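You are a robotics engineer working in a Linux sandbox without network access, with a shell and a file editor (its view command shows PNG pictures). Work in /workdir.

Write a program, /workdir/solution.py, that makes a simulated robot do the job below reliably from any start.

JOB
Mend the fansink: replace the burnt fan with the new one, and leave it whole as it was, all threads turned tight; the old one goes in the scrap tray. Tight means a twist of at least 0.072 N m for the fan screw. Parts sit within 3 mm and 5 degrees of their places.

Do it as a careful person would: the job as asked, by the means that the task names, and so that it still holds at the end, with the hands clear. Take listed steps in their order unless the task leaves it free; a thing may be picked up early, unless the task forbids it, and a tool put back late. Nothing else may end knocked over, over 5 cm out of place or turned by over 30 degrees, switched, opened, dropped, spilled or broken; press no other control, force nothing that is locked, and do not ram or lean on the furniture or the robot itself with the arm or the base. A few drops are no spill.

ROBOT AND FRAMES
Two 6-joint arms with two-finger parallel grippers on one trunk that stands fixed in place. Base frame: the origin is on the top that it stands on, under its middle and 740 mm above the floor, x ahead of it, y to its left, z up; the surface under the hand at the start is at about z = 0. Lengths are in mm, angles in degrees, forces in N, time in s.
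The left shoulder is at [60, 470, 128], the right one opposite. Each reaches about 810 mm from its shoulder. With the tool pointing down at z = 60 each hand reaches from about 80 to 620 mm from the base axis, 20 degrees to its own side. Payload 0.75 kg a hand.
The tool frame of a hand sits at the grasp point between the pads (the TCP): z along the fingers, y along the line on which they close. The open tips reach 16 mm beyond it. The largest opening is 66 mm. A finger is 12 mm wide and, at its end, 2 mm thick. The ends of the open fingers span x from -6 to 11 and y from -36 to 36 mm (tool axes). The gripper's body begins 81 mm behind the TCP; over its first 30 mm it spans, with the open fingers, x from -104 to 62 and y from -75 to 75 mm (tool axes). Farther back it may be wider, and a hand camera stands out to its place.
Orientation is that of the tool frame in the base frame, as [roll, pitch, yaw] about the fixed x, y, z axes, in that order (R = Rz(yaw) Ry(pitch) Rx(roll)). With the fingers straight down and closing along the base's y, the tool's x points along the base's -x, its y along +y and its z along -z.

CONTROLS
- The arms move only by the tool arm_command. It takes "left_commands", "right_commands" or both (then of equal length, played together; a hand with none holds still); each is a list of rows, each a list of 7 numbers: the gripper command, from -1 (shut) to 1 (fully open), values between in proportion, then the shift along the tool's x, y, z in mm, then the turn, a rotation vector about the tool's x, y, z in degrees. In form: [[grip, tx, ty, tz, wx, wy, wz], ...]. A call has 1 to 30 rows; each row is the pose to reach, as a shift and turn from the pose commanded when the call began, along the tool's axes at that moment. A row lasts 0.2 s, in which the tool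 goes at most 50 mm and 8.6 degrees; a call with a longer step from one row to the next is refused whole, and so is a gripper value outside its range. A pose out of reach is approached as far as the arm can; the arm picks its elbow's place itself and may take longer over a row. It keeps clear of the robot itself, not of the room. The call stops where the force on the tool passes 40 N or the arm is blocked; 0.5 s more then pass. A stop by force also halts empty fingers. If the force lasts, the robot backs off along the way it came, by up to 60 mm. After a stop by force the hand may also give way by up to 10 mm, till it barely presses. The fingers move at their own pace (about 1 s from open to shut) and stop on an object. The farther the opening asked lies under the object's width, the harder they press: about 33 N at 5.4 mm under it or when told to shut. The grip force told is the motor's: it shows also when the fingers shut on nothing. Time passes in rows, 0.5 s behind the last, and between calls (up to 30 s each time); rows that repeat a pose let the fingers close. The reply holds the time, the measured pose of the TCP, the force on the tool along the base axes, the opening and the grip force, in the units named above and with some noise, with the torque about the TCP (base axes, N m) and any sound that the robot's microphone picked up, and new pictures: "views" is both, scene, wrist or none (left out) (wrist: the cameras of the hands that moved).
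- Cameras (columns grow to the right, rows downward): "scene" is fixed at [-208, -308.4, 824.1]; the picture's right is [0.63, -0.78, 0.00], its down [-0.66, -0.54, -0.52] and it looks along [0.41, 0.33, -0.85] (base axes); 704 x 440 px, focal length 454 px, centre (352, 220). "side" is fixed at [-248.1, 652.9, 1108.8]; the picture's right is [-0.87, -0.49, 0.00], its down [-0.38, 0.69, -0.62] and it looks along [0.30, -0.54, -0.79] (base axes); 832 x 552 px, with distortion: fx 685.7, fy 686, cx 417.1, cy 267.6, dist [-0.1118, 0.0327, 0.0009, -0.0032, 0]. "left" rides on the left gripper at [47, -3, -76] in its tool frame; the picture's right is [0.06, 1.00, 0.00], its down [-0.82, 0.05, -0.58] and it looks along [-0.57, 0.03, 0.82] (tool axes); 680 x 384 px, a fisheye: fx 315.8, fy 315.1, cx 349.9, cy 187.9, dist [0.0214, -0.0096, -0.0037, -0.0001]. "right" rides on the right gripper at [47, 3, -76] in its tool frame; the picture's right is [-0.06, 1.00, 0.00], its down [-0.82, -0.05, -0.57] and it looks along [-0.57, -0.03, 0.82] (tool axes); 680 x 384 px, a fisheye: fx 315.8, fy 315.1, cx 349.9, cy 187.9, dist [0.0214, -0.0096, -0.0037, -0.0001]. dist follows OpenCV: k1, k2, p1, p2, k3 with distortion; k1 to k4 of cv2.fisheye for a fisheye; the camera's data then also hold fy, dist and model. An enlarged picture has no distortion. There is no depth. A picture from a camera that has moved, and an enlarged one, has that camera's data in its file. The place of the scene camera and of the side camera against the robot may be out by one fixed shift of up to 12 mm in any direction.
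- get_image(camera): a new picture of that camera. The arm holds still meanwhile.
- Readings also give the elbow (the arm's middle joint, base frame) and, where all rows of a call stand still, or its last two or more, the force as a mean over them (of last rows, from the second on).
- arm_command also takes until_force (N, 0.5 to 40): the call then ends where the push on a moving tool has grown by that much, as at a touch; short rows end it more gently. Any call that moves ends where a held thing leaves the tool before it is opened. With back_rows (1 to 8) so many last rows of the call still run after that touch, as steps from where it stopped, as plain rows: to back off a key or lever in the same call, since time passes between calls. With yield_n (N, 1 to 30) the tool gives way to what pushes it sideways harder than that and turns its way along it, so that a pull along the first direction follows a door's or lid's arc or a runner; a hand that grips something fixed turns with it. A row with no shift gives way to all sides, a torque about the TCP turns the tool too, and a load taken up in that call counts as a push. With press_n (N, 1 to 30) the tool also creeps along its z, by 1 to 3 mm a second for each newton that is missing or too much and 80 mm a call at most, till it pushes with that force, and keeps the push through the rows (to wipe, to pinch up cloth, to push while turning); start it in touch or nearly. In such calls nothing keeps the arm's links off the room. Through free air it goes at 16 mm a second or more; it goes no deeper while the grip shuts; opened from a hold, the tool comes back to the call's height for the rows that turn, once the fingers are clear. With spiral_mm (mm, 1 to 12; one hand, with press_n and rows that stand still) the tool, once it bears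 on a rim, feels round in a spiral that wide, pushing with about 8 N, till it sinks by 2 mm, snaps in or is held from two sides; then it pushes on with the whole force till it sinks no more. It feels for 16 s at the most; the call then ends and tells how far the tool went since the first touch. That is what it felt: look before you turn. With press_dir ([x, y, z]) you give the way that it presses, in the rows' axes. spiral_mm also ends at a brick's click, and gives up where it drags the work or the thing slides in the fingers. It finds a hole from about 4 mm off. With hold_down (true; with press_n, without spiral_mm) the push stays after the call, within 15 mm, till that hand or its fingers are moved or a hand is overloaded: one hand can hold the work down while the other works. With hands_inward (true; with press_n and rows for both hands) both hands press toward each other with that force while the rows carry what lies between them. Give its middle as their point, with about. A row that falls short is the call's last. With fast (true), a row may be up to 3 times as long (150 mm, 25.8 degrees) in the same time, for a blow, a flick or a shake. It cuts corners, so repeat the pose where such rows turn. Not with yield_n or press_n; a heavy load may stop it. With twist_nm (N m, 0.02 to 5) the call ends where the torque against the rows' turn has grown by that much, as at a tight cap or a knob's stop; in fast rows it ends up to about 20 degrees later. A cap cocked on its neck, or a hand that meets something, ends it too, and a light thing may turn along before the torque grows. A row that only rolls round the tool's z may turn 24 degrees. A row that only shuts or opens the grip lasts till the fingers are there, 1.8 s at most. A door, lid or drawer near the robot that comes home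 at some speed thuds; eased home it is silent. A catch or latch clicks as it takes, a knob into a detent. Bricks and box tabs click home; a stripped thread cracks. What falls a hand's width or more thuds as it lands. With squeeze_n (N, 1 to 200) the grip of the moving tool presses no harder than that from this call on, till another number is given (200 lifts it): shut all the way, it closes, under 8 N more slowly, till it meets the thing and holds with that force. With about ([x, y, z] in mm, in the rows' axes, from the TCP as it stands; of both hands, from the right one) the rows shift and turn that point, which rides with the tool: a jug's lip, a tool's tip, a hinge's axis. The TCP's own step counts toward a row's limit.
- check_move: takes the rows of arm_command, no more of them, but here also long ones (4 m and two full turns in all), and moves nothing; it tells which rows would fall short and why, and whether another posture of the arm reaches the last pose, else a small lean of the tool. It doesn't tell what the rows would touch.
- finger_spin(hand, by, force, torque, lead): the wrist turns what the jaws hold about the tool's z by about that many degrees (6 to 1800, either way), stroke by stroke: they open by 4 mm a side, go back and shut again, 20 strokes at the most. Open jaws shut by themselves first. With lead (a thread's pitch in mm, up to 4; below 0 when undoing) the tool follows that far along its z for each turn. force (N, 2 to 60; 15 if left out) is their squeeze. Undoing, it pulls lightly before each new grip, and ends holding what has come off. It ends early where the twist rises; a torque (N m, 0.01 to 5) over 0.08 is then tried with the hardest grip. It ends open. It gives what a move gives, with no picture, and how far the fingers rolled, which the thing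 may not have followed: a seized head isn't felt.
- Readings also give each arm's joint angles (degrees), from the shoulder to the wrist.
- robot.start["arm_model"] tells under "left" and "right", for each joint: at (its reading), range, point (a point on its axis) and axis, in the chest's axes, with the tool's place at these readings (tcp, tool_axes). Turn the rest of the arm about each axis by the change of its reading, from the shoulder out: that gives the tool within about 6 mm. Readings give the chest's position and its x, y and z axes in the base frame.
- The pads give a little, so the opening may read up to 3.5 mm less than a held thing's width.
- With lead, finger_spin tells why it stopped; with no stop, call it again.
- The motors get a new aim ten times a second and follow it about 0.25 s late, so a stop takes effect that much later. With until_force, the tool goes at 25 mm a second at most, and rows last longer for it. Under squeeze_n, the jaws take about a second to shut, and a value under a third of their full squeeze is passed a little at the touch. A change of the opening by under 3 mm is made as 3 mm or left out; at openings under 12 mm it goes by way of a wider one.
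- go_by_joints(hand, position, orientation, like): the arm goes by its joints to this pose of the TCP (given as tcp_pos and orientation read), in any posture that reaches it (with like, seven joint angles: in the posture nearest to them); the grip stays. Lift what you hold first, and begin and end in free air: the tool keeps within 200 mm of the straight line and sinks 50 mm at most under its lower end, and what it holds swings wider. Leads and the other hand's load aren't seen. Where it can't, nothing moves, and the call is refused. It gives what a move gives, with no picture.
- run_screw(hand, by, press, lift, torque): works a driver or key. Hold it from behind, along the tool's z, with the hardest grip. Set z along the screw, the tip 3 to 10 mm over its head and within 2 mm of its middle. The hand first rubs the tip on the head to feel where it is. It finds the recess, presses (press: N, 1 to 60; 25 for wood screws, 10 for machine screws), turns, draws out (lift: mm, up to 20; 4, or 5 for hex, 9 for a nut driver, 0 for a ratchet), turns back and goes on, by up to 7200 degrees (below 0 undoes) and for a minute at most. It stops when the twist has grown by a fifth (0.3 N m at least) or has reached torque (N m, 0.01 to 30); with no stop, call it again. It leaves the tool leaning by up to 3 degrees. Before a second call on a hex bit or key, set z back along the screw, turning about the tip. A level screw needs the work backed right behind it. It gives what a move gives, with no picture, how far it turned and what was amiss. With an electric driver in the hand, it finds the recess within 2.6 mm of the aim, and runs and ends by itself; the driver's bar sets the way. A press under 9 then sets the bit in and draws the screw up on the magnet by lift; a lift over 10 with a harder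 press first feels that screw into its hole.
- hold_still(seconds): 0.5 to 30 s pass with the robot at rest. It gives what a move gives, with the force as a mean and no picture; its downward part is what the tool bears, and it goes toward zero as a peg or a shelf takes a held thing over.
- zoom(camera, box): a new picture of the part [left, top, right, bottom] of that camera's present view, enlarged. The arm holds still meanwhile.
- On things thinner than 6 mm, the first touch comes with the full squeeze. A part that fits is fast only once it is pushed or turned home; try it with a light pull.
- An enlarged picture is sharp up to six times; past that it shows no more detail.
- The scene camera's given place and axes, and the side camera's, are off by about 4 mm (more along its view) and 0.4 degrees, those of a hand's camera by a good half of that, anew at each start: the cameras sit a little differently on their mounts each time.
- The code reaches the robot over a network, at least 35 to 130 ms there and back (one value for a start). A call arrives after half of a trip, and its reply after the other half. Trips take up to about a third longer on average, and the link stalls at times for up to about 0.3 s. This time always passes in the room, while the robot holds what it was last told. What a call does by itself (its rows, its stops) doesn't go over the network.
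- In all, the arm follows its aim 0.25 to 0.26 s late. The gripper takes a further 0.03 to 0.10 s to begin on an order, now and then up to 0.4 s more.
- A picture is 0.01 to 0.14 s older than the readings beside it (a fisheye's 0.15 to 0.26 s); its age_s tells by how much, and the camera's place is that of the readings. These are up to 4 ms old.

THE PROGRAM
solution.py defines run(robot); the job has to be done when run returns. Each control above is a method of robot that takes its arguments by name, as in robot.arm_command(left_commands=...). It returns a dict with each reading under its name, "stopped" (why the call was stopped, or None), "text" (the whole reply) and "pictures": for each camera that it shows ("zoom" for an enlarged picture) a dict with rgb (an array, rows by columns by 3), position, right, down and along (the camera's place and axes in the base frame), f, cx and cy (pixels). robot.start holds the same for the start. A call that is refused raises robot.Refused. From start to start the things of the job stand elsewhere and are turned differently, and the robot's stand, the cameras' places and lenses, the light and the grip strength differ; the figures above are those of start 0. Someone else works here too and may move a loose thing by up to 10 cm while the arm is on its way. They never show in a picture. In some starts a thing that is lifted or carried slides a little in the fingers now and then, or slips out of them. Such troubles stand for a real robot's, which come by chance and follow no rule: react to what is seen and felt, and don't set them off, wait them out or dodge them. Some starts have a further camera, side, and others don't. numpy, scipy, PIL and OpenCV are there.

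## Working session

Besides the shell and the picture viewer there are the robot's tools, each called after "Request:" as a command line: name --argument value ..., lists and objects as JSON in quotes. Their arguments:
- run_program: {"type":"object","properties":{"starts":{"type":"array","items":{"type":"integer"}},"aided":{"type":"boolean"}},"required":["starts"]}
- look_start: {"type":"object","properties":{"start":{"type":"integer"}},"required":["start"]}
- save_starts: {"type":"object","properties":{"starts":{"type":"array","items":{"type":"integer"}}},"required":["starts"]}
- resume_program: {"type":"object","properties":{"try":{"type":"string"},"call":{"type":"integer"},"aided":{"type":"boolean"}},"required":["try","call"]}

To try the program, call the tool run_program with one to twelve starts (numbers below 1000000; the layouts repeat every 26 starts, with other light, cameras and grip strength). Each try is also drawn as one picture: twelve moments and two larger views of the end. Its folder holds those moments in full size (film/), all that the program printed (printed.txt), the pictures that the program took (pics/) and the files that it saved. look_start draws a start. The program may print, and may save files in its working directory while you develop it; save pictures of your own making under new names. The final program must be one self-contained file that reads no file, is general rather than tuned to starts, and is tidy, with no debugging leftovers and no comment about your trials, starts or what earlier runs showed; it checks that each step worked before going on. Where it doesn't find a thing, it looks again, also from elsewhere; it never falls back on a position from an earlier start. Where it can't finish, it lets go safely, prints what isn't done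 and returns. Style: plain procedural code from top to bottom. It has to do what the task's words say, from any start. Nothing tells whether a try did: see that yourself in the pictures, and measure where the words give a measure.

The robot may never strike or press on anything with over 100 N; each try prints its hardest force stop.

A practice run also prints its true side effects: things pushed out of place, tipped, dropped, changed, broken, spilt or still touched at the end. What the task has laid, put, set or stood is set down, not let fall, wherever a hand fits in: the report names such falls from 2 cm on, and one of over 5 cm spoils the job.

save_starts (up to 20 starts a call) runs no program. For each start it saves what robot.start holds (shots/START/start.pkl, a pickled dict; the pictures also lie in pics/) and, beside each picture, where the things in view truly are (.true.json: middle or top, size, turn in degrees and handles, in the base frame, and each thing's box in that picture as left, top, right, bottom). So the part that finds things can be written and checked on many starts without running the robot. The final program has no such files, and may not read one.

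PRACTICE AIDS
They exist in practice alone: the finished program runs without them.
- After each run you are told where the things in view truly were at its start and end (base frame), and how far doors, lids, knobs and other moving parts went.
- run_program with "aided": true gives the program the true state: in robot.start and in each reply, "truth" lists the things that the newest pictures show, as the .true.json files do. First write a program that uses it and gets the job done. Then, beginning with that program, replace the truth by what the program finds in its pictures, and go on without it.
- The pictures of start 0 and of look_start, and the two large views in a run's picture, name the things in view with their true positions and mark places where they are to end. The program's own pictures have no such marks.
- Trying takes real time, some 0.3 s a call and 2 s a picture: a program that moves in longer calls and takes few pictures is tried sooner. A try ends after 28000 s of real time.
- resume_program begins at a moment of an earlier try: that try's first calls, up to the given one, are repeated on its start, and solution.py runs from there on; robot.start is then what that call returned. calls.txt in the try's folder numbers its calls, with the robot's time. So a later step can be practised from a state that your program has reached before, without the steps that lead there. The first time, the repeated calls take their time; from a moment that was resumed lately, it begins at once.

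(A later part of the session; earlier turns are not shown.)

```bash
cd /workdir && ls && wc -l src/*.py && cat mk.sh && cat src/a_base.py src/b_arm.py
```

```text
ba0.py
ba1.py
crop.py
e1.py
e2.py
e3.py
emb.py
kin0.py
lg.py
lib0.py
mk.sh
mont.py
off.py
pics
runs
shots
solution.py
src
start0
sv.py
t1.py
t10.py
t11.py
t12.py
t13.py
t14.py
t15.py
t16.py
t17.py
t18.py
t19.py
t2.py
t20.py
t21.py
t22.py
t23.py
t24.py
t25.py
t26.py
t27.py
t28.py
t29.py
t3.py
t4.py
t5.py
t6.py
t7.py
t8.py
t9.py
tab.py
vis0.py
w
x0.py
x1.py
x2.py
x3.py
x4.py
x5.py
   60 src/a_base.py
  233 src/b_arm.py
  212 src/c_eye.py
   60 src/d_parts.py
   33 src/dev.py
  138 src/e_find.py
  157 src/f_screws.py
  128 src/g_carry.py
  134 src/h_job.py
 1155 total
#!/bin/bash
cat src/[a-z]_*.py src/dev.py $1 > solution.py; python3 -c "import ast;ast.parse(open('solution.py').read())"
python3 - <<'PY'
import ast,builtins
src=open('/workdir/solution.py').read(); t=ast.parse(src)
defined={n.name for n in ast.walk(t) if isinstance(n,(ast.FunctionDef,ast.ClassDef,ast.ExceptHandler))}|{n.id for n in ast.walk(t) if isinstance(n,ast.Name) and isinstance(n.ctx,ast.Store)}|{a.arg for n in ast.walk(t) if isinstance(n,ast.arguments) for a in n.args+[x for x in (n.vararg,n.kwarg) if x]}|set(dir(builtins))|{'np','cv2','Rotation','pickle'}
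used={n.id for n in ast.walk(t) if isinstance(n,ast.Name) and isinstance(n.ctx,ast.Load)}
print('undefined',used-defined,'unused',[n.name for n in t.body if isinstance(n,ast.FunctionDef) and n.name not in used])
PY
import cv2
import numpy as np
from scipy.spatial.transform import Rotation

inv = np.linalg.inv
norm = np.linalg.norm


class Trouble(Exception):
    """A step could not be done."""


# ---------------------------------------------------------------- poses

def frame(R=np.eye(3), p=(0, 0, 0)):
    T = np.eye(4)
    T[:3, :3], T[:3, 3] = R, p
    return T


def turn(vector):
    return Rotation.from_rotvec(vector, degrees=True).as_matrix()


def rotvec(T):
    return Rotation.from_matrix(T[:3, :3]).as_rotvec(degrees=True)


def apply(T, points):
    return np.asarray(points, float) @ T[:3, :3].T + T[:3, 3]


def upright(x, y, z=0.0, yaw=0.0):
    return frame(turn([0, 0, yaw]), (x, y, z))


def shifted(T, by):
    return frame(T[:3, :3], T[:3, 3] + by)


def yaw_of(T):
    return float(np.degrees(np.arctan2(T[1, 0], T[0, 0])))


def tilt_of(T):
    return float(np.degrees(np.arccos(np.clip(T[2, 2], -1, 1))))


def levelled(T, z):
    return upright(T[0, 3], T[1, 3], z, yaw_of(T))


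def wrap(angle, period=360.0):
    return (angle + period / 2) % period - period / 2


def gap(goal, T):
    """Shift and turn (base axes) that take the pose T to the goal."""
    return np.r_[goal[:3, 3] - T[:3, 3], rotvec(goal @ inv(T))]


# ---------------------------------------------------------------- the arms

TIP = np.array([0.0, 0.0, 16.0])       # the fingers' ends in the tool frame
OPENING = 66.0
JOINTS = [0, 1, 3, 4, 5, 6]
PLAY = np.array([0.18, 0.72, 0.28, 0.16, 0.26, 0.12])   # half of each joint's dead band


def new_hand(robot, name):
    """All that is known of one arm: its model, its readings and its errors."""
    model = robot.start["arm_model"][name]
    chest = np.array(robot.start["chest position"], float)
    axes = np.array(model["axis"], float)[JOINTS]
    hand = {
        "robot": robot, "name": name, "grip": 1.0, "slack": np.zeros(6),
        "axes": axes / norm(axes, axis=1, keepdims=True),
        "points": np.array(model["point"], float)[JOINTS] + chest,
        "at": np.array(model["at"], float)[JOINTS],
        "range": np.array(model["range"], float)[JOINTS],
        "home": frame(nearest_rotation(np.array(model["tool_axes"]).T), model["tcp"] + chest),
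        "offsets": np.zeros(6), "residue": np.zeros(6), "sightings": [],
    }
    hand["told_mount"] = inv(hand["home"]) @ camera_pose(robot.start["pictures"][name])
    hand["mount"] = hand["told_mount"]
    take_readings(hand, robot.start)
    return hand


def nearest_rotation(M):
    U, _, V = np.linalg.svd(M)
    return U @ V


def camera_pose(picture):
    axes = np.array([picture["right"], picture["down"], picture["along"]]).T
    return frame(nearest_rotation(axes), picture["position"])


def forward(hand, q):
    """The tool's pose at the joint angles q, and its Jacobian (per degree)."""
    T, axes, points = np.eye(4), [], []
    for axis, point, R in zip(hand["axes"], hand["points"], turn(hand["axes"] * (q - hand["at"])[:, None])):
        axes.append(T[:3, :3] @ axis)
        points.append(apply(T, point))
        T = T @ frame(R, point - R @ point)
    T = T @ hand["home"]
    return T, np.vstack([np.radians(np.cross(axes, T[:3, 3] - points)).T, np.transpose(axes)])


def joints_for(hand, T, q):
    for _ in range(20):
        here, J = forward(hand, q)
        step = np.linalg.solve(J.T @ J + 1e-4 * np.eye(6), J.T @ gap(T, here))
        q = q + step / max(1.0, np.abs(step).max() / 20)
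        if np.abs(step).max() < 1e-3:
            break
    return q


def take_readings(hand, reply):
    name = hand["name"]
    R = Rotation.from_euler("xyz", reply[name + "_orientation"], degrees=True).as_matrix()
    read = frame(R, reply[name + "_tcp_pos"])
    hand["q"] = joints_for(hand, read, np.array(reply[name + "_joint angles"], float)[JOINTS])
    hand["width"] = reply[name + "_gripper_width"]
    hand["force"] = np.array(reply.get(name + "_mean force", reply[name + "_contact_force"]))
    hand["torque"] = np.array(reply[name + "_wrist_torque"])


def tool(hand, q=None):
    """Where the tool truly is, as far as the pictures have shown."""
    T = forward(hand, (hand["q"] if q is None else q) + hand["offsets"])[0]
    return frame(turn(hand["residue"][3:]) @ T[:3, :3], T[:3, 3] + hand["residue"][:3])


def joints_to_reach(hand, goal, q):
    bare = frame(turn(-hand["residue"][3:]) @ goal[:3, :3], goal[:3, 3] - hand["residue"][:3])
    return joints_for(hand, bare, q + hand["offsets"]) - hand["offsets"]


def anchor(hand, q, true_tool, learn=True):
    """Take in a measured pose of the tool at the readings q; all such sightings give the joints' offsets."""
    if learn:
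        hand["sightings"].append((q, true_tool))
        weight = np.array([2.0, 2.0, 2.0, 4.0, 4.0, 4.0]) / np.sqrt(1 + len(hand["sightings"]) / 4)
        doubt = np.array([4.0, 1.5, 1.5, 2.5, 2.5, 3.0, 20.0, 20.0, 4.0])
        for _ in range(3):
            H, g = np.diag(doubt ** -2), -np.r_[hand["offsets"], 0, 0, 0] / doubt ** 2
            for seen_at, seen in hand["sightings"]:
                T, J = forward(hand, seen_at + hand["offsets"])
                A = np.c_[J, np.eye(6, 3)] * weight[:, None]
                H, g = H + A.T @ A, g + A.T @ (gap(seen, T) * weight)
            hand["offsets"] = hand["offsets"] + np.linalg.solve(H, g)[:6]
    hand["residue"] = gap(true_tool, forward(hand, q + hand["offsets"])[0])


def pointing_down(tip, facing):
    """The tool's pose with the fingers' ends at tip and the camera on the side `facing`."""
    return frame(turn([0, 0, facing]) @ np.diag([1.0, -1.0, -1.0]), tip) @ frame(p=-TIP)


def tip_of(hand):
    return apply(tool(hand), TIP)


def path_to(hand, goal, step, q):
    """Joint angles along the straight way to the goal, with the wrist's roll kept in range."""
    start = tool(hand, q)
    for extra in (0, -360, 360):
        relative = inv(start) @ goal
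        roll = np.degrees(np.arctan2(relative[1, 0] - relative[0, 1], relative[0, 0] + relative[1, 1]))
        lean = rotvec(relative[:3, :3] @ turn([0, 0, -roll]))
        roll += extra
        if abs(roll) > 350:
            continue
        shift = goal[:3, 3] - start[:3, 3]
        count = int(max(1, np.ceil(max(norm(shift) / step, np.hypot(roll, norm(lean)) / 7.0))))
        path = [q]
        for share in np.arange(1, count + 1) / count:
            R = start[:3, :3] @ turn(lean * share) @ turn([0, 0, roll * share])
            path.append(joints_to_reach(hand, frame(R, start[:3, 3] + shift * share), path[-1]))
        if abs(path[-1][5]) < hand["range"][5, 1] - 2:
            return path[1:]
    raise Trouble("the wrist cannot turn that far")


def row(hand, T):
    return [hand["grip"], *map(float, T[:3, 3]), *map(float, rotvec(T))]


def command(hand, rows, **options):
    reply = hand["robot"].arm_command(**{hand["name"] + "_commands": rows}, **options)
    take_readings(hand, reply)
    note(hand, reply)
    return reply


def follow(hand, path, **options):
    """Run through joint angles, aiming past each joint's dead band. Gives why it stopped, or None."""
    for first in range(0, len(path), 30):
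        part, before = path[first:first + 30], hand["q"]
        aimed = inv(forward(hand, before + hand["slack"])[0])
        rows, slack, last = [], hand["slack"], before
        for q in part:
            slack = np.clip(slack + PLAY * (q - last) / 0.06, -PLAY, PLAY) if len(path) > 1 \
                else PLAY * np.tanh((q - last) / np.where((q - last) * slack > 0, 0.04, 0.1))
            rows.append(row(hand, aimed @ forward(hand, q + slack)[0]))
            last = q
        stopped = command(hand, rows, **options)["stopped"]
        if stopped:
            hand["slack"] = np.zeros(6)
            return stopped
        moved, slack = hand["q"] - before, slack + part[-1] - hand["q"]
        trust = 0.4 * np.clip((np.abs(moved) - 0.08) / 0.1, 0, 1)
        sliding = PLAY * np.sign(moved if len(part) < 3 else hand["q"] - part[-3])
        hand["slack"] = np.clip(slack + trust * (sliding - slack), -PLAY - 0.12, PLAY + 0.12)
    return None


def move(hand, *goals, step=35.0, **options):
    path = [hand["q"]]
    for goal in goals:
        path += path_to(hand, goal, step, path[-1])
    return follow(hand, path[1:], **options)


def rise(hand, z, step=12.0):
    """Take the fingers' ends straight up to the height z."""
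    if z > tip_of(hand)[2]:
        move(hand, shifted(tool(hand), (0, 0, z - tip_of(hand)[2])), step=step)


def travel(hand, goal, step=35.0):
    """Go round the trunk to a pose, staying at least as high as the higher end until over it."""
    start = tool(hand)
    z = max(start[2, 3], goal[2, 3])
    a, b = complex(*start[:2, 3]), complex(*goal[:2, 3])
    middle = np.sqrt(abs(a) * abs(b)) * np.exp(0.5j * (np.angle(a) + np.angle(b)))
    way = [frame(start[:3, :3], (a.real, a.imag, z))] if z > start[2, 3] + 10 else []
    if abs(np.angle(a) - np.angle(b)) > 0.6:
        way.append(frame(start[:3, :3], (middle.real, middle.imag, z)))
    if z > goal[2, 3] + 10:
        way.append(frame(goal[:3, :3], (b.real, b.imag, z)))
    return move(hand, *way, goal, step=step)


def settle(hand, goal, point=TIP, across=0.5, height=0.6, angle=0.8, pace=3.0, tries=12):
    """Nudge the arm until a point that rides with the tool is at its place. Tells whether it got there."""
    wound = np.zeros(6)
    first = int(abs(apply(goal, point) - apply(tool(hand), point))[2] / pace)
    for attempt in range(-first, tries + 1):
        T, before = tool(hand), hand["q"]
        miss, lean = apply(goal, point) - apply(T, point), rotvec(goal @ inv(T))
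        ease = 1 + max(attempt, 0) / tries
        trace("  settle", hand["name"], attempt, miss, lean, hand["slack"])
        if norm(miss[:2]) < across * ease and abs(miss[2]) < height * ease and norm(lean) < angle * ease:
            return True
        if attempt == tries:
            return False
        miss[2] = np.clip(miss[2], -pace, pace)
        J = forward(hand, before + hand["offsets"])[1]
        J[:3] += np.radians(np.cross(J[3:].T, T[:3, :3] @ point)).T
        weight = 1 / np.array([across, across, min(height, 1.0), angle, angle, angle])
        A, cost = J * weight[:, None], np.array([1.0, 0.5, 0.5, 0.3, 0.5, 0.3])
        wanted = A.T @ (np.r_[miss, lean] * weight)
        nudge = np.linalg.solve(A.T @ A + np.diag(cost), wanted)
        if norm(lean) < angle * ease:          # reversing a joint with much play is what costs accuracy
            cost = cost + (nudge * hand["slack"] < 0) * 40 * PLAY ** 2
            nudge = np.linalg.solve(A.T @ A + np.diag(cost), wanted)
        nudge *= 0.85 / max(1.0, norm(miss) / 6, norm(lean) / 5)
        if follow(hand, [before + nudge]):
            return False
        stuck = np.abs(hand["q"] - before) < 0.3 * np.abs(nudge)
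        more = np.clip(wound + 0.7 * nudge * stuck, -0.4, 0.4) - wound
        wound, hand["slack"] = wound + more, hand["slack"] - more


def roll(hand, width, by=0.0):
    """Set the fingers, then roll the wrist, with the other joints' aims in the middle of their dead bands."""
    before, others = hand["q"], np.array([1, 1, 1, 1, 1, 0])
    centred = inv(forward(hand, before + hand["slack"] * others)[0]) @ forward(hand, before)[0]
    rows = [row(hand, centred)]
    hand["grip"] = float(np.clip(2 * width / OPENING - 1, -1, 1))
    count = max(1, int(np.ceil(abs(by) / 23.5)))
    rows += [row(hand, centred @ upright(0, 0, 0, by * k / count)) for k in range(count + 1)]
    stopped = command(hand, rows)["stopped"]
    hand["slack"] = np.zeros(6) if stopped else np.clip((before - hand["q"]) * others, -PLAY, PLAY)
    return stopped


def facing_of(hand):
    return yaw_of(tool(hand)) % 360
```

```bash
cd /workdir && cat src/c_eye.py src/d_parts.py
```

```text
# ---------------------------------------------------------------- pictures and edge fitting

GREY, YELLOW, RED, BLUE = range(4)
CHANNELS = np.array([[1 / 3, 1 / 3, 1 / 3], [0.5, 0.5, -1], [1, -0.5, -0.5], [-0.7, -0.3, 1]], np.float32)
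NEAR_BOX = [165, 0, 535, 200]
WIDE_BOX = [90, 0, 610, 200]
CLOSE_BOX = [305, 105, 395, 195]


def prepared(picture):
    channels = cv2.GaussianBlur(picture["rgb"].astype(np.float32) @ CHANNELS.T, (0, 0), 0.8)
    return {"rgb": picture["rgb"], "channels": channels, "f": picture["f"], "mask": None,
            "centre": np.array([picture["cx"], picture["cy"]]) - 0.5, "told": camera_pose(picture)}


def look(hand, box=NEAR_BOX):
    """An enlarged picture from the hand's camera, with the readings that belong to it."""
    take_readings(hand, hand["robot"].hold_still(seconds=0.5))
    view = prepared(hand["robot"].zoom(camera=hand["name"], box=box)["pictures"]["zoom"])
    view["q"], view["mask"] = hand["q"], finger_mask(view, hand)
    record(hand, view)
    return view


def eye(hand, view):
    return tool(hand, view["q"]) @ hand["mount"]


def pixels(view, Q):
    return view["centre"] + view["f"] * Q[..., :2] / np.maximum(Q[..., 2:], 1e-3)


def sample(image, uv):
    uv = uv.astype(np.float32)
    return cv2.remap(image, uv[..., 0], uv[..., 1], cv2.INTER_LINEAR, borderMode=cv2.BORDER_REPLICATE)


# An edge model is an array of rows: point, tangent, channel and sign. Seen from
# above, the side left of the tangent is the brighter one if the sign is 1, the
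# darker one if it is -1, and either if it is 0.

def line(a, b, channel, sign, step=2.0, trim=1.0):
    a, b = np.array(a, float), np.array(b, float)
    length = norm(b - a)
    along = np.linspace(trim, length - trim, max(2, int((length - 2 * trim) / step) + 1))
    tangent = (b - a) / length
    return np.c_[a + along[:, None] * tangent, np.tile([*tangent, channel, sign], (len(along), 1))]


def circle(x, y, z, radius, channel, sign, count=12):
    a = (np.arange(count) + 0.5) * 2 * np.pi / count
    ones = np.ones(count)
    return np.c_[x + radius * np.cos(a), y + radius * np.sin(a), z * ones,
                 -np.sin(a), np.cos(a), 0 * ones, channel * ones, sign * ones]


def sides(half_x, half_y, at):
    """The four sides of a box, anticlockwise, and whether each faces the point `at`."""
    corners = [(half_x, -half_y), (half_x, half_y), (-half_x, half_y), (-half_x, -half_y)]
    facing = (at[0] > half_x, at[1] > half_y, at[0] < -half_x, at[1] < -half_y)
    return [(corners[k], corners[(k + 1) % 4], facing[k]) for k in range(4)]


def outline(half_x, half_y, bottom, top, at, channel, sign, step=2.0, trim=2.0):
    return np.vstack([line((*a, bottom if facing else top), (*b, bottom if facing else top), channel, sign, step, trim)
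                      for a, b, facing in sides(half_x, half_y, at)])


def placed(T, edges):
    return np.c_[apply(T, edges[:, :3]), edges[:, 3:6] @ T[:3, :3].T, edges[:, 6:]]


def unhidden(edges, at, low, high, T=np.eye(4)):
    """The edges that a box (from low to high in the frame T) doesn't hide from the point `at`."""
    at = apply(inv(T), at)
    ray = apply(inv(T), edges[:, :3]) - at
    ray[np.abs(ray) < 1e-9] = 1e-9
    a, b = (np.array(low) - at) / ray, (np.array(high) - at) / ray
    enters, leaves = np.minimum(a, b).max(1), np.maximum(a, b).min(1)
    return edges[(enters > leaves) | (leaves < 0) | (enters > 1 - 0.3 / norm(ray, axis=1))]


def in_sight(view, Q):
    uv = pixels(view, Q)
    rows, columns = view["rgb"].shape[:2]
    inside = (Q[..., 2] > 5) & (uv > 3).all(-1) & (uv < [columns - 4, rows - 4]).all(-1)
    if view["mask"] is None:
        return inside
    at = np.clip(uv, 0, [columns - 1, rows - 1]).astype(int)
    return inside & (view["mask"][at[..., 1], at[..., 0]] == 0)


def nearest_edges(view, T, edges, reach):
    """For each model point, the best step in the picture along its normal: place, normal and strength."""
    Q = apply(T, edges[:, :3])
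    uv = pixels(view, Q)
    tangent = pixels(view, Q + 0.05 * edges[:, 3:6] @ T[:3, :3].T) - uv
    tangent /= norm(tangent, axis=1, keepdims=True) + 1e-12
    normal = np.c_[-tangent[:, 1], tangent[:, 0]]
    s, each = np.arange(-reach - 1.5, reach + 1.51, 0.5), np.arange(len(edges))
    across = uv[:, None] + s[None, :, None] * normal[:, None]
    profile = sum(sample(view["channels"], across + k * tangent[:, None]) for k in (-1, 0, 1))
    profile = profile[each, :, edges[:, 6].astype(int)] / 3
    step, s = profile[:, :-4] - profile[:, 4:], s[2:-2]
    step = np.where(edges[:, 7:] == 0, np.abs(step), step * edges[:, 7:])
    peak = (step[:, 1:-1] >= step[:, :-2]) & (step[:, 1:-1] > step[:, 2:])
    merit = peak * np.sqrt(np.maximum(step[:, 1:-1], 0)) * np.exp(-0.5 * (s[1:-1] / (0.8 * reach)) ** 2)
    k = merit.argmax(1) + 1
    a, b, c = step[each, k - 1], step[each, k], step[each, k + 1]
    offset = s[k] + np.clip(0.25 * (a - c) / np.minimum(a - 2 * b + c, -1e-6), -0.5, 0.5)
    return uv + offset[:, None] * normal, normal, np.where(peak[each, k - 1], b, 0)


def fit(view, T, model, reaches=(8, 5, 3, 2, 2), stiffness=(0.01,) * 3 + (1.0,) * 3, weak=4.0):
    """Refine the pose T of a model in the camera's frame. Gives the pose and the share of edges found."""
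    start, share = T, 0.0
    hold = np.array(stiffness, float)
    for reach in reaches:
        edges = model(inv(T)[:3, 3])
        edges = edges[in_sight(view, apply(T, edges[:, :3]))]
        if len(edges) < 20:
            return T, 0.0
        found, normal, strength = nearest_edges(view, T, edges, reach)
        sure = np.clip(strength / (3 * weak), 0, 1) * (strength > weak)
        for scale in (0.5, 0.5, 0.25, 0.25, 0.25):
            Q = apply(T, edges[:, :3])
            miss = ((found - pixels(view, Q)) * normal).sum(1)
            G = (np.c_[normal, -(normal * Q[:, :2]).sum(1) / Q[:, 2]] * view["f"] / Q[:, 2:]) @ T[:3, :3]
            J = np.c_[G, np.radians(np.cross(edges[:, :3], G))]
            w = sure / (1 + (miss / (reach * scale)) ** 2) ** 2
            away = inv(start) @ T
            d = np.linalg.solve(J.T @ (J * w[:, None]) + np.diag(hold),
                                J.T @ (w * miss) - hold * np.r_[away[:3, 3], rotvec(away)])
            T = T @ frame(turn(d[3:]), d[:3])
        share = float(np.mean((sure > 0) & (np.abs(miss) < 1.0)))
    view["last_fit"] = (T, edges, (sure > 0) & (np.abs(miss) < 1.0))
    return T, share


def from_above(view, camera, z, centre, span, cell):
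    """The picture laid onto the plane at height z (rows along x, columns along y), and what of it is in sight."""
    steps = np.arange(-int(span / cell), int(span / cell) + 1) * cell
    X, Y = np.meshgrid(centre[0] + steps, centre[1] + steps, indexing="ij")
    Q = apply(inv(camera), np.dstack([X, Y, np.full_like(X, z)]))
    return sample(view["channels"], pixels(view, Q)), in_sight(view, Q), X, Y


def sweep(view, camera, edges, z, centre, span, yaws, cell=1.0, keep=3, soft=3.0):
    """The likeliest places (x, y, yaw) of a flat edge model on the plane at height z."""
    edges = edges[edges[:, 7] != 0]
    size = int(norm(edges[:, :2], axis=1).max() / cell) + 2
    flat, seen, X, Y = from_above(view, camera, z, centre, span + size * cell, cell)
    flat, slopes = cv2.GaussianBlur(flat, (0, 0), 1.3), {}
    for channel in np.unique(edges[:, 6]).astype(int):
        g = np.dstack(np.gradient(flat[..., channel])) * seen[..., None]
        slopes[channel] = (g / (norm(g, axis=2, keepdims=True) + soft)).astype(np.float32)
    scores = []
    for yaw in yaws:
        turned, score = placed(upright(0, 0, 0, yaw), edges), 0
        at = np.round(turned[:, :2] / cell).astype(int) + size
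        brighter = np.c_[-turned[:, 4], turned[:, 3]] * turned[:, 7:]
        for channel, slope in slopes.items():
            kernel, own = np.zeros((2 * size + 1, 2 * size + 1, 2), np.float32), edges[:, 6] == channel
            np.add.at(kernel, (at[own, 0], at[own, 1]), brighter[own])
            score = score + cv2.matchTemplate(slope, kernel, cv2.TM_CCORR)
        scores.append(score)
    scores, places = np.array(scores), []
    for _ in range(keep):
        k, i, j = np.unravel_index(scores.argmax(), scores.shape)
        places.append((X[i + size, j + size], Y[i + size, j + size], yaws[k]))
        scores[max(0, k - 2):k + 3, max(0, i - 6):i + 7, max(0, j - 6):j + 7] = -np.inf
    return places


# ---------------------------------------------------------------- the fingers in their camera

def finger_corners(width, side):
    """A finger's outline: far up its outer edge, round its end, far up its inner edge."""
    points = np.array([(13.4, 18.3, -14.0), (7.6, 4.4, 16.0), (8.4, 0.0, 16.0), (-1.3, 0.0, 16.0), (-16.7, 4.3, -24.0)])
    return (points + [0, width / 2, 0]) * [1, side, 1]


def finger_edges(width):
    edges = []
    for side in (-1, 1):
        corners = finger_corners(width, side)
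        for a, b in ((0, 1), (2, 3), (3, 4)):
            edges.append(line(corners[a], corners[b], GREY, 0, 0.6 if a == 2 else 1.5, 1.2))
    return np.vstack(edges)


def finger_mask(view, hand):
    mask = np.zeros(view["rgb"].shape[:2], np.uint8)
    for side in (-1, 1):
        uv = pixels(view, apply(inv(hand["mount"]), finger_corners(hand["width"], side)))
        uv = np.vstack([[uv[0, 0] + side * 900, 2000], uv[0] + [side * 900, -30], uv, [uv[-1, 0], 2000]])
        cv2.fillPoly(mask, [np.round(uv).astype(np.int32)], 1)
    return cv2.dilate(mask, np.ones((9, 9), np.uint8))


def calibrate_mount(hand, view):
    """Find the camera's place on the hand from the open fingers' outlines."""
    edges, bare = finger_edges(hand["width"]), dict(view, mask=None)
    fits = [fit(bare, inv(hand["told_mount"]) @ frame(p=(x, y, 0)), lambda at: edges,
                (20, 12, 7, 4, 2, 2), (0.01,) * 3 + (30.0,) * 3) for x in (-4, 0, 4) for y in (-3, 3)]
    T, share = max(fits, key=lambda f: f[1])
    trace("mount", hand["name"], share, inv(T)[:3, 3], gap(inv(T), hand["told_mount"]))
    if share > 0.7:
        hand["mount"] = inv(T)
    return share > 0.7


# ---------------------------------------------------------------- the parts (mm, z up from each one's underside)

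HALF = 30.0                            # half the width of a fan and of the guard
HOLE = 24.5                            # their holes, from the middle lines
SINK_TOP, FAN_HEIGHT, GUARD_HEIGHT = 38.0, 25.0, 7.0
FAN_TOP = SINK_TOP + FAN_HEIGHT
GUARD_TOP = FAN_TOP + GUARD_HEIGHT
PIN_TOP = 69.0
HEAD_HEIGHT, SCREW_LENGTH = 4.0, 40.0
THREAD_TURNS, THREAD_DEPTH = 4.0, 2.8
TRAY_FLOOR, TRAY_RIM = 4.0, 35.0
CORNERS = HOLE * np.array([(1, -1), (-1, 1), (1, 1), (-1, -1)])
ABOVE = np.array([0.0, 0.0, 1000.0])


def plate_edges(at):
    edges = [outline(56.05, 72.1, 0, 7.05, at, YELLOW, 1, 3)]
    for x, y in ((49.15, 65.2), (49.15, -65.2), (-49.15, 65.2), (-49.15, -65.2)):
        edges += [circle(x, y, 9.4, 1.3, GREY, -1, 8), circle(x, y, 9.4, 3.4, YELLOW, -1, 10)]
    edges = unhidden(np.vstack(edges), at, (-39, -51, 0), (39, 51, 22))
    edges = unhidden(edges, at, (-34, -46, 0), (34, 46, SINK_TOP))
    return unhidden(edges, at, (-HALF - 1.5, -HALF - 1.5, SINK_TOP), (HALF + 1.5, HALF + 1.5, GUARD_TOP + 1))


def fin_edges(at):
    edges = []
    for y in np.outer([-1, 1], 44.55 - 2.97 * np.arange(4)).ravel():
        edges += [line((-33, y - 0.55, SINK_TOP), (33, y - 0.55, SINK_TOP), GREY, 1, 6, 2),
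                  line((33, y + 0.55, SINK_TOP), (-33, y + 0.55, SINK_TOP), GREY, 1, 6, 2)]
    return np.vstack(edges)


def guard_edges(at):
    top = GUARD_HEIGHT
    edges = [outline(HALF, HALF, 0, top, at, GREY, -1), circle(0, 0, top, 27.85, GREY, 0, 36)]
    return np.vstack(edges + [circle(0, 0, top - 0.1, radius + side, GREY, 0, radius)
                              for radius in (7, 14, 21) for side in (-0.62, 0.62)])


def fan_edges(at):
    top = FAN_HEIGHT
    edges = [line((*a, top), (*b, top), GREY, 1, 2.5, 4) for a, b, _ in sides(HALF, HALF, at)]
    edges += [circle(x, y, top, 2.6, GREY, -1, 8) for x, y in CORNERS]
    return np.vstack(edges + [circle(0, 0, top, 28.05, GREY, -1, 40), circle(0, 0, 23.3, 7.15, BLUE, 1, 16),
                              circle(0, 0, 23.3, 5.4, BLUE, -1, 12)])


def head_edges():
    """The bright ring on top of a screw's head."""
    return np.vstack([circle(0, 0, 0, 3.55, GREY, 1, 40), circle(0, 0, 0, 2.78, GREY, -1, 40)])


def tray_edges(at):
    edges = []
    for k, (a, b, facing) in enumerate(sides(88.0, 64.3, at)):
        if not facing:
            edges.append(line((*a, 35 if k % 2 else 32.5), (*b, 35 if k % 2 else 32.5), RED, 1, 4, 4))
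    return np.vstack(edges + [line((*a, TRAY_RIM), (*b, TRAY_RIM), GREY, -1, 4, 4)
                              for a, b, facing in sides(75.5, 60.7, at) if not facing])
```

```bash
cd /workdir && cat src/e_find.py src/f_screws.py
```

```text
# ---------------------------------------------------------------- finding things

FREE = (0.01,) * 3 + (1.0,) * 3                  # how firmly a fit keeps to its guess: shifts, then turns
STEADY = (0.01,) * 3 + (400.0, 400.0, 1.0)
SEATED = (0.01, 0.01, 100.0, 1000.0, 1000.0, 1.0)
HANGING = (0.01,) * 3 + (3.0, 3.0, 1.0)


def blobs(view, camera, z, test, least, cell=2.0):
    """Patches on the plane at height z whose colour passes a test: (x, y, area), the largest first."""
    flat, seen, X, Y = from_above(view, camera, z, camera[:2, 3], 420, cell)
    mask = cv2.morphologyEx((test(flat) & seen).astype(np.uint8), cv2.MORPH_CLOSE, np.ones((5, 5), np.uint8))
    found = []
    for contour in cv2.findContours(mask, cv2.RETR_EXTERNAL, cv2.CHAIN_APPROX_SIMPLE)[0]:
        moments = cv2.moments(cv2.convexHull(contour))
        if moments["m00"] * cell ** 2 > least:
            found.append((X[0, 0] + cell * moments["m01"] / moments["m00"],
                          Y[0, 0] + cell * moments["m10"] / moments["m00"], moments["m00"] * cell ** 2))
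    return sorted(found, key=lambda blob: -blob[2])


def is_yellow(flat):
    return (flat[..., YELLOW] > 0.17 * flat[..., GREY] + 8) & (flat[..., RED] < flat[..., YELLOW])


def is_red(flat):
    return flat[..., RED] > 0.12 * flat[..., GREY] + 8


def tray_is_at(view, camera, tray):
    """Whether what shows of the tray is red, and what shows around it is not."""
    flat, seen, X, Y = from_above(view, camera, TRAY_RIM, tray[:2, 3], 130, 2.0)
    x, y = np.abs(apply(inv(tray), np.dstack([X, Y, 0 * X]))[..., :2]).transpose(2, 0, 1)
    beyond, red = np.maximum(x - 88, y - 64), is_red(flat)
    inside, outside = seen & (beyond < -10), seen & (beyond > 10) & (beyond < 30)
    trace("tray is at", inside.sum(), outside.sum(), float(red[inside].mean()), float(red[outside].mean()))
    return inside.sum() > 500 and red[inside].mean() > 0.95 and red[outside].sum() <= 0.1 * outside.sum()


def hide_box(view, T, low, high):
    """Leave out of a view what a box, at the pose T in the camera's frame, covers."""
    corners = np.array(np.meshgrid(*zip(low, high))).reshape(3, -1).T
    hull = cv2.convexHull(np.round(pixels(view, apply(T, corners))).astype(np.int32))
    return dict(view, mask=cv2.fillConvexPoly(view["mask"].copy(), hull, 1))


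def part_in(view, camera, model, guess, reaches=(10, 6, 4, 3, 2), stiffness=STEADY):
    """A part's pose near a guess, and the share of its edges found."""
    T, share = fit(view, inv(camera) @ guess, model, reaches, stiffness)
    return camera @ T, share


def part_near(view, camera, model, z, centre, span, period=90):
    """A part that lies flat with its underside at z, looked for around a place."""
    edges, far = model(ABOVE), camera[2, 3] - z > 260
    places = sweep(view, camera, edges, z + edges[:, 2].max(), centre, span, np.arange(0, period, 4.0),
                   1.5 if span > 60 else 1.0)
    return max((part_in(view, camera, model, upright(x, y, z, yaw), (4, 3, 2, 2) if far else (10, 6, 4, 3, 2))
                for x, y, yaw in places), key=lambda f: f[1])


def plate_near(view, camera, centre, span, yaws):
    """The jig's plate in the camera's frame, looked for around a place."""
    edges = outline(56.05, 72.1, 0, 0, ABOVE, YELLOW, 1)
    far = norm(camera[:3, 3] - [*centre, 0]) > 260
    fits = [fit(view, inv(camera) @ upright(x, y, 0, yaw), plate_edges, (6, 4, 3, 2) if far else (20, 14, 9, 6, 4, 3, 2))
            for x, y, yaw in sweep(view, camera, edges, 7, centre, span, yaws, cell=1.5)]
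    return max(fits, key=lambda f: f[1])


def locate(hand, jig, view, steady=False):
    """Correct the hand's pose by the jig's plate in a view; steady keeps the tilt. Tells whether it could."""
    camera = eye(hand, view)
    T, share = max((fit(view, inv(camera) @ jig, plate_edges, reaches, STEADY if steady else FREE)
                    for reaches in ((8, 5, 3, 2, 2), (20, 12, 8, 5, 3, 2, 2))), key=lambda f: f[1])
    if share < 0.8 and not steady:
        T, share = plate_near(view, camera, jig[:2, 3], 35, yaw_of(jig) + np.arange(-10, 11, 2.0))
    true_tool = jig @ inv(T) @ inv(hand["mount"])
    trace("locate", share, gap(true_tool, tool(hand, view["q"])), "tip in jig", apply(inv(jig) @ true_tool, TIP))
    if share > 0.75:
        anchor(hand, view["q"], true_tool, learn=not steady)
    return share > 0.75


def over_jig(hand, jig, height, x=0.0, y=0.0):
    """Go over the jig and take the hand's bearings from it. Gives the view."""
    for aside, higher in ((0, 0), (0, 25), (20, 50)):
        travel(hand, pointing_down(apply(jig, (x - aside, y, height + higher)), 180))
        view = look(hand)
        if hand["width"] > 60:
            calibrate_mount(hand, view)
        if locate(hand, jig, view):
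            return view
    raise Trouble("the jig cannot be made out")


def lookouts(hand):
    """Poses high over the hand's side of the bench and over its middle."""
    side = 1 if hand["name"] == "left" else -1
    return [pointing_down((x, side * y, 300), 180) for x, y in ((120, 220), (60, 280), (130, 90), (170, 300))]


def find_jig(hand):
    for pose in lookouts(hand):
        travel(hand, pose)
        view = look(hand, WIDE_BOX)
        calibrate_mount(hand, view)
        camera = eye(hand, view)
        for x, y, _ in blobs(view, camera, 7, is_yellow, 4000)[:3]:
            T, share = plate_near(view, camera, (x, y), 25, np.arange(-90, 90, 4.0))
            trace("survey", share, (camera @ T)[:3, 3])
            if share > 0.7:
                rough = levelled(camera @ T, 0)
                travel(hand, pointing_down(apply(rough, (0, 0, 120)), 180))
                view = look(hand)
                calibrate_mount(hand, view)
                T, share = plate_near(view, eye(hand, view), rough[:2, 3], 35, yaw_of(rough) + np.arange(-10, 11, 2.0))
                trace("jig", share, (eye(hand, view) @ T)[:3, 3])
                if share > 0.8:
                    jig = levelled(eye(hand, view) @ T, 0)
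                    anchor(hand, view["q"], jig @ inv(T) @ inv(hand["mount"]))
                    return jig, view
                break
    raise Trouble("the jig with the fansink was not found")


def seek(hand, name, model, z, least, period=90, hide=lambda view: view):
    """Search the bench from the lookouts for a part that lies flat with its underside at z."""
    for pose in lookouts(hand):
        travel(hand, pose)
        view = look(hand, WIDE_BOX)
        part, share = part_near(hide(view), eye(hand, view), model, z, pose[:2, 3], 210, period)
        trace("seek", name, share, part[:3, 3], yaw_of(part))
        if share > least:
            return levelled(part, z)
    raise Trouble(f"the {name} was not found")


# ---------------------------------------------------------------- turning screws with the fingers

FACINGS = (100.0, 267.0)               # between these the hand's bulk stays clear of the trunk
AROUND_HEAD = 16.0
SHORT_STROKE = 32.0


def screwed_corners(view, camera, guard):
    """The two corners of the guard in which screw heads show."""
    bright = []
    for corner in CORNERS:
        x, y, z = apply(guard, (*corner, GUARD_HEIGHT + HEAD_HEIGHT))
        flat, seen = from_above(view, camera, z, (x, y), 2.5, 0.25)[:2]
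        bright.append(np.median(flat[..., GREY]) if seen.mean() > 0.8 else np.nan)
    trace("corners", np.array(bright))
    return CORNERS[:2] if np.nanmean(bright[:2]) > np.nanmean(bright[2:]) else CORNERS[2:]


def new_screw(jig, corner, out):
    """One screw: its corner, where its hole's rim is, and how far out it stands (mm)."""
    return {"jig": jig, "corner": corner, "out": out,
            "rim": apply(jig, (*corner, GUARD_TOP)), "home": FACINGS[int(corner[1] > 0)]}


def sight_screw(hand, screw, steady):
    view, jig = look(hand), screw["jig"]
    if locate(hand, jig, view, steady):
        guard, share = part_in(view, eye(hand, view), guard_edges, jig @ upright(0, 0, FAN_TOP), (8, 5, 3, 2, 2), SEATED)
        trace("guard", share, (inv(jig) @ guard)[:3, 3], rotvec(inv(jig) @ guard))
        if share > 0.45:
            screw["rim"] = apply(guard, (*screw["corner"], GUARD_HEIGHT))
            return True
    return False


def grip_point(screw):
    return screw["rim"] + [0, 0, 1.0 + 0.5 * screw["out"]]


def reach_screw(hand, screw):
    """Bring the open fingers down round the head."""
    for attempt in range(3):
        rise(hand, GUARD_TOP + 14, step=4)
        roll(hand, AROUND_HEAD)
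        move(hand, pointing_down(screw["rim"] + [0, 0, 14], screw["home"]), step=12)
        if not sight_screw(hand, screw, steady=False):
            continue
        if settle(hand, pointing_down(screw["rim"] + [0, 0, 10], screw["home"]), across=0.9, height=1.5) \
                and settle(hand, pointing_down(grip_point(screw), screw["home"]), across=0.7, pace=2.5):
            return
    raise Trouble("the fingers do not get round a screw's head")


def centre_on_screw(hand, screw):
    """Keep the open fingers round the head. Tells whether they are."""
    miss = grip_point(screw) - tip_of(hand)
    if norm(miss[:2]) < 1.0 and abs(miss[2]) < 0.8:
        return True
    return norm(miss[:2]) < 3.5 and settle(hand, pointing_down(grip_point(screw), facing_of(hand)), across=0.7, angle=1.2)


def stroke(hand, screw, by):
    """Grip the head and turn it, clockwise if by > 0; ends open. Tells whether the head stayed in the grip."""
    home = screw["home"]
    away = home + (abs(by) if home == FACINGS[0] else -abs(by))
    start, end = (away, home) if (away > home) == (by > 0) else (home, away)
    if start != home:
        roll(hand, AROUND_HEAD, facing_of(hand) - start)
    held = centre_on_screw(hand, screw) and not roll(hand, 0, facing_of(hand) - end) and 6 < hand["width"] < 10
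    trace("stroke", by, held, "miss", grip_point(screw) - tip_of(hand), "w", hand["width"], DEV["last"].get(hand["name"] + "_gripper_force"), truths("fan screw"))
    screw["out"] = float(np.clip(screw["out"] - by / 360 / THREAD_TURNS * THREAD_DEPTH, 0, THREAD_DEPTH))
    if held:
        roll(hand, AROUND_HEAD, facing_of(hand) - home)
    else:
        reach_screw(hand, screw)
    return held


def see_head(hand, screw):
    """A close look at the head: the pattern of its recess, and how far out it stands."""
    view = dict(look(hand, CLOSE_BOX), mask=None)
    camera, z = eye(hand, view), screw["rim"][2] + HEAD_HEIGHT
    x, y, _ = sweep(view, camera, head_edges(), z, screw["rim"], 4, [0], 0.1, 1, 1.0)[0]
    flat, _, X, Y = from_above(view, camera, z, (x, y), 4.5, 0.1)
    detail = cv2.GaussianBlur(flat[..., GREY], (0, 0), 1.2) - cv2.GaussianBlur(flat[..., GREY], (0, 0), 6)
    recess = detail[np.hypot(X - X.mean(), Y - Y.mean()) < 2.35]
    recess = recess - recess.mean()
    ray = screw["rim"][:2] - camera[:2, 3]
    out = ((x, y) - screw["rim"][:2]) @ ray / (ray @ ray) * (camera[2, 3] - z)
    trace("head out", float(out), "believed", screw["out"])
    return recess / norm(recess), out


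def head_follows(hand, screw, by, recess):
    """A short stroke. Gives whether the head turned with it (None if the grip was lost) and its new pattern."""
    held = stroke(hand, screw, by)
    after = see_head(hand, screw)[0]
    trace("alike", float(after @ recess))
    return (after @ recess < 0.65 if held else None), after


def long_strokes(hand, screw, by, count_lost):
    count = int(np.ceil(abs(by) / (FACINGS[1] - FACINGS[0])))
    done = 0
    for _ in range(count + 6):
        done += stroke(hand, screw, by / count) or count_lost
        if done == count:
            return
    raise Trouble("the fingers keep losing a screw's head")


def stands_out(hand, screw):
    sight_screw(hand, screw, steady=True)
    return see_head(hand, screw)[1]


def undo(hand, screw):
    reach_screw(hand, screw)
    recess = see_head(hand, screw)[0]
    for _ in range(10):
        turned, recess = head_follows(hand, screw, -SHORT_STROKE, recess)
        if turned:
            break
        screw["out"] = 0.0
    else:
        raise Trouble("a screw does not come loose")
    for turns in (THREAD_TURNS + 0.6, 2, 2):
        long_strokes(hand, screw, -360 * turns, False)
        if stands_out(hand, screw) > THREAD_DEPTH / 2:
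            rise(hand, GUARD_TOP + 20, step=5)
            return
    raise Trouble("a screw does not come out of its thread")


def tighten(hand, screw):
    """Run the screw in, then go on in short strokes until the hardest grip slides round its head."""
    reach_screw(hand, screw)
    for _ in range(3):
        long_strokes(hand, screw, 360 * THREAD_TURNS - 40, True)
        screw["out"] = float(np.clip(stands_out(hand, screw), 0, THREAD_DEPTH))
        if screw["out"] < THREAD_DEPTH - 0.7:
            break
    else:
        raise Trouble("a screw does not find its thread")
    recess, slides = see_head(hand, screw)[0], 0
    for _ in range(45):
        turned, recess = head_follows(hand, screw, SHORT_STROKE, recess)
        slides = slides if turned is None else 0 if turned else slides + 1
        if slides == 2:
            seated = stands_out(hand, screw) < THREAD_DEPTH - 1
            rise(hand, GUARD_TOP + 20, step=5)
            if seated:
                return
            raise Trouble("a screw jams before its head is down")
    raise Trouble("a screw does not get tight")
```

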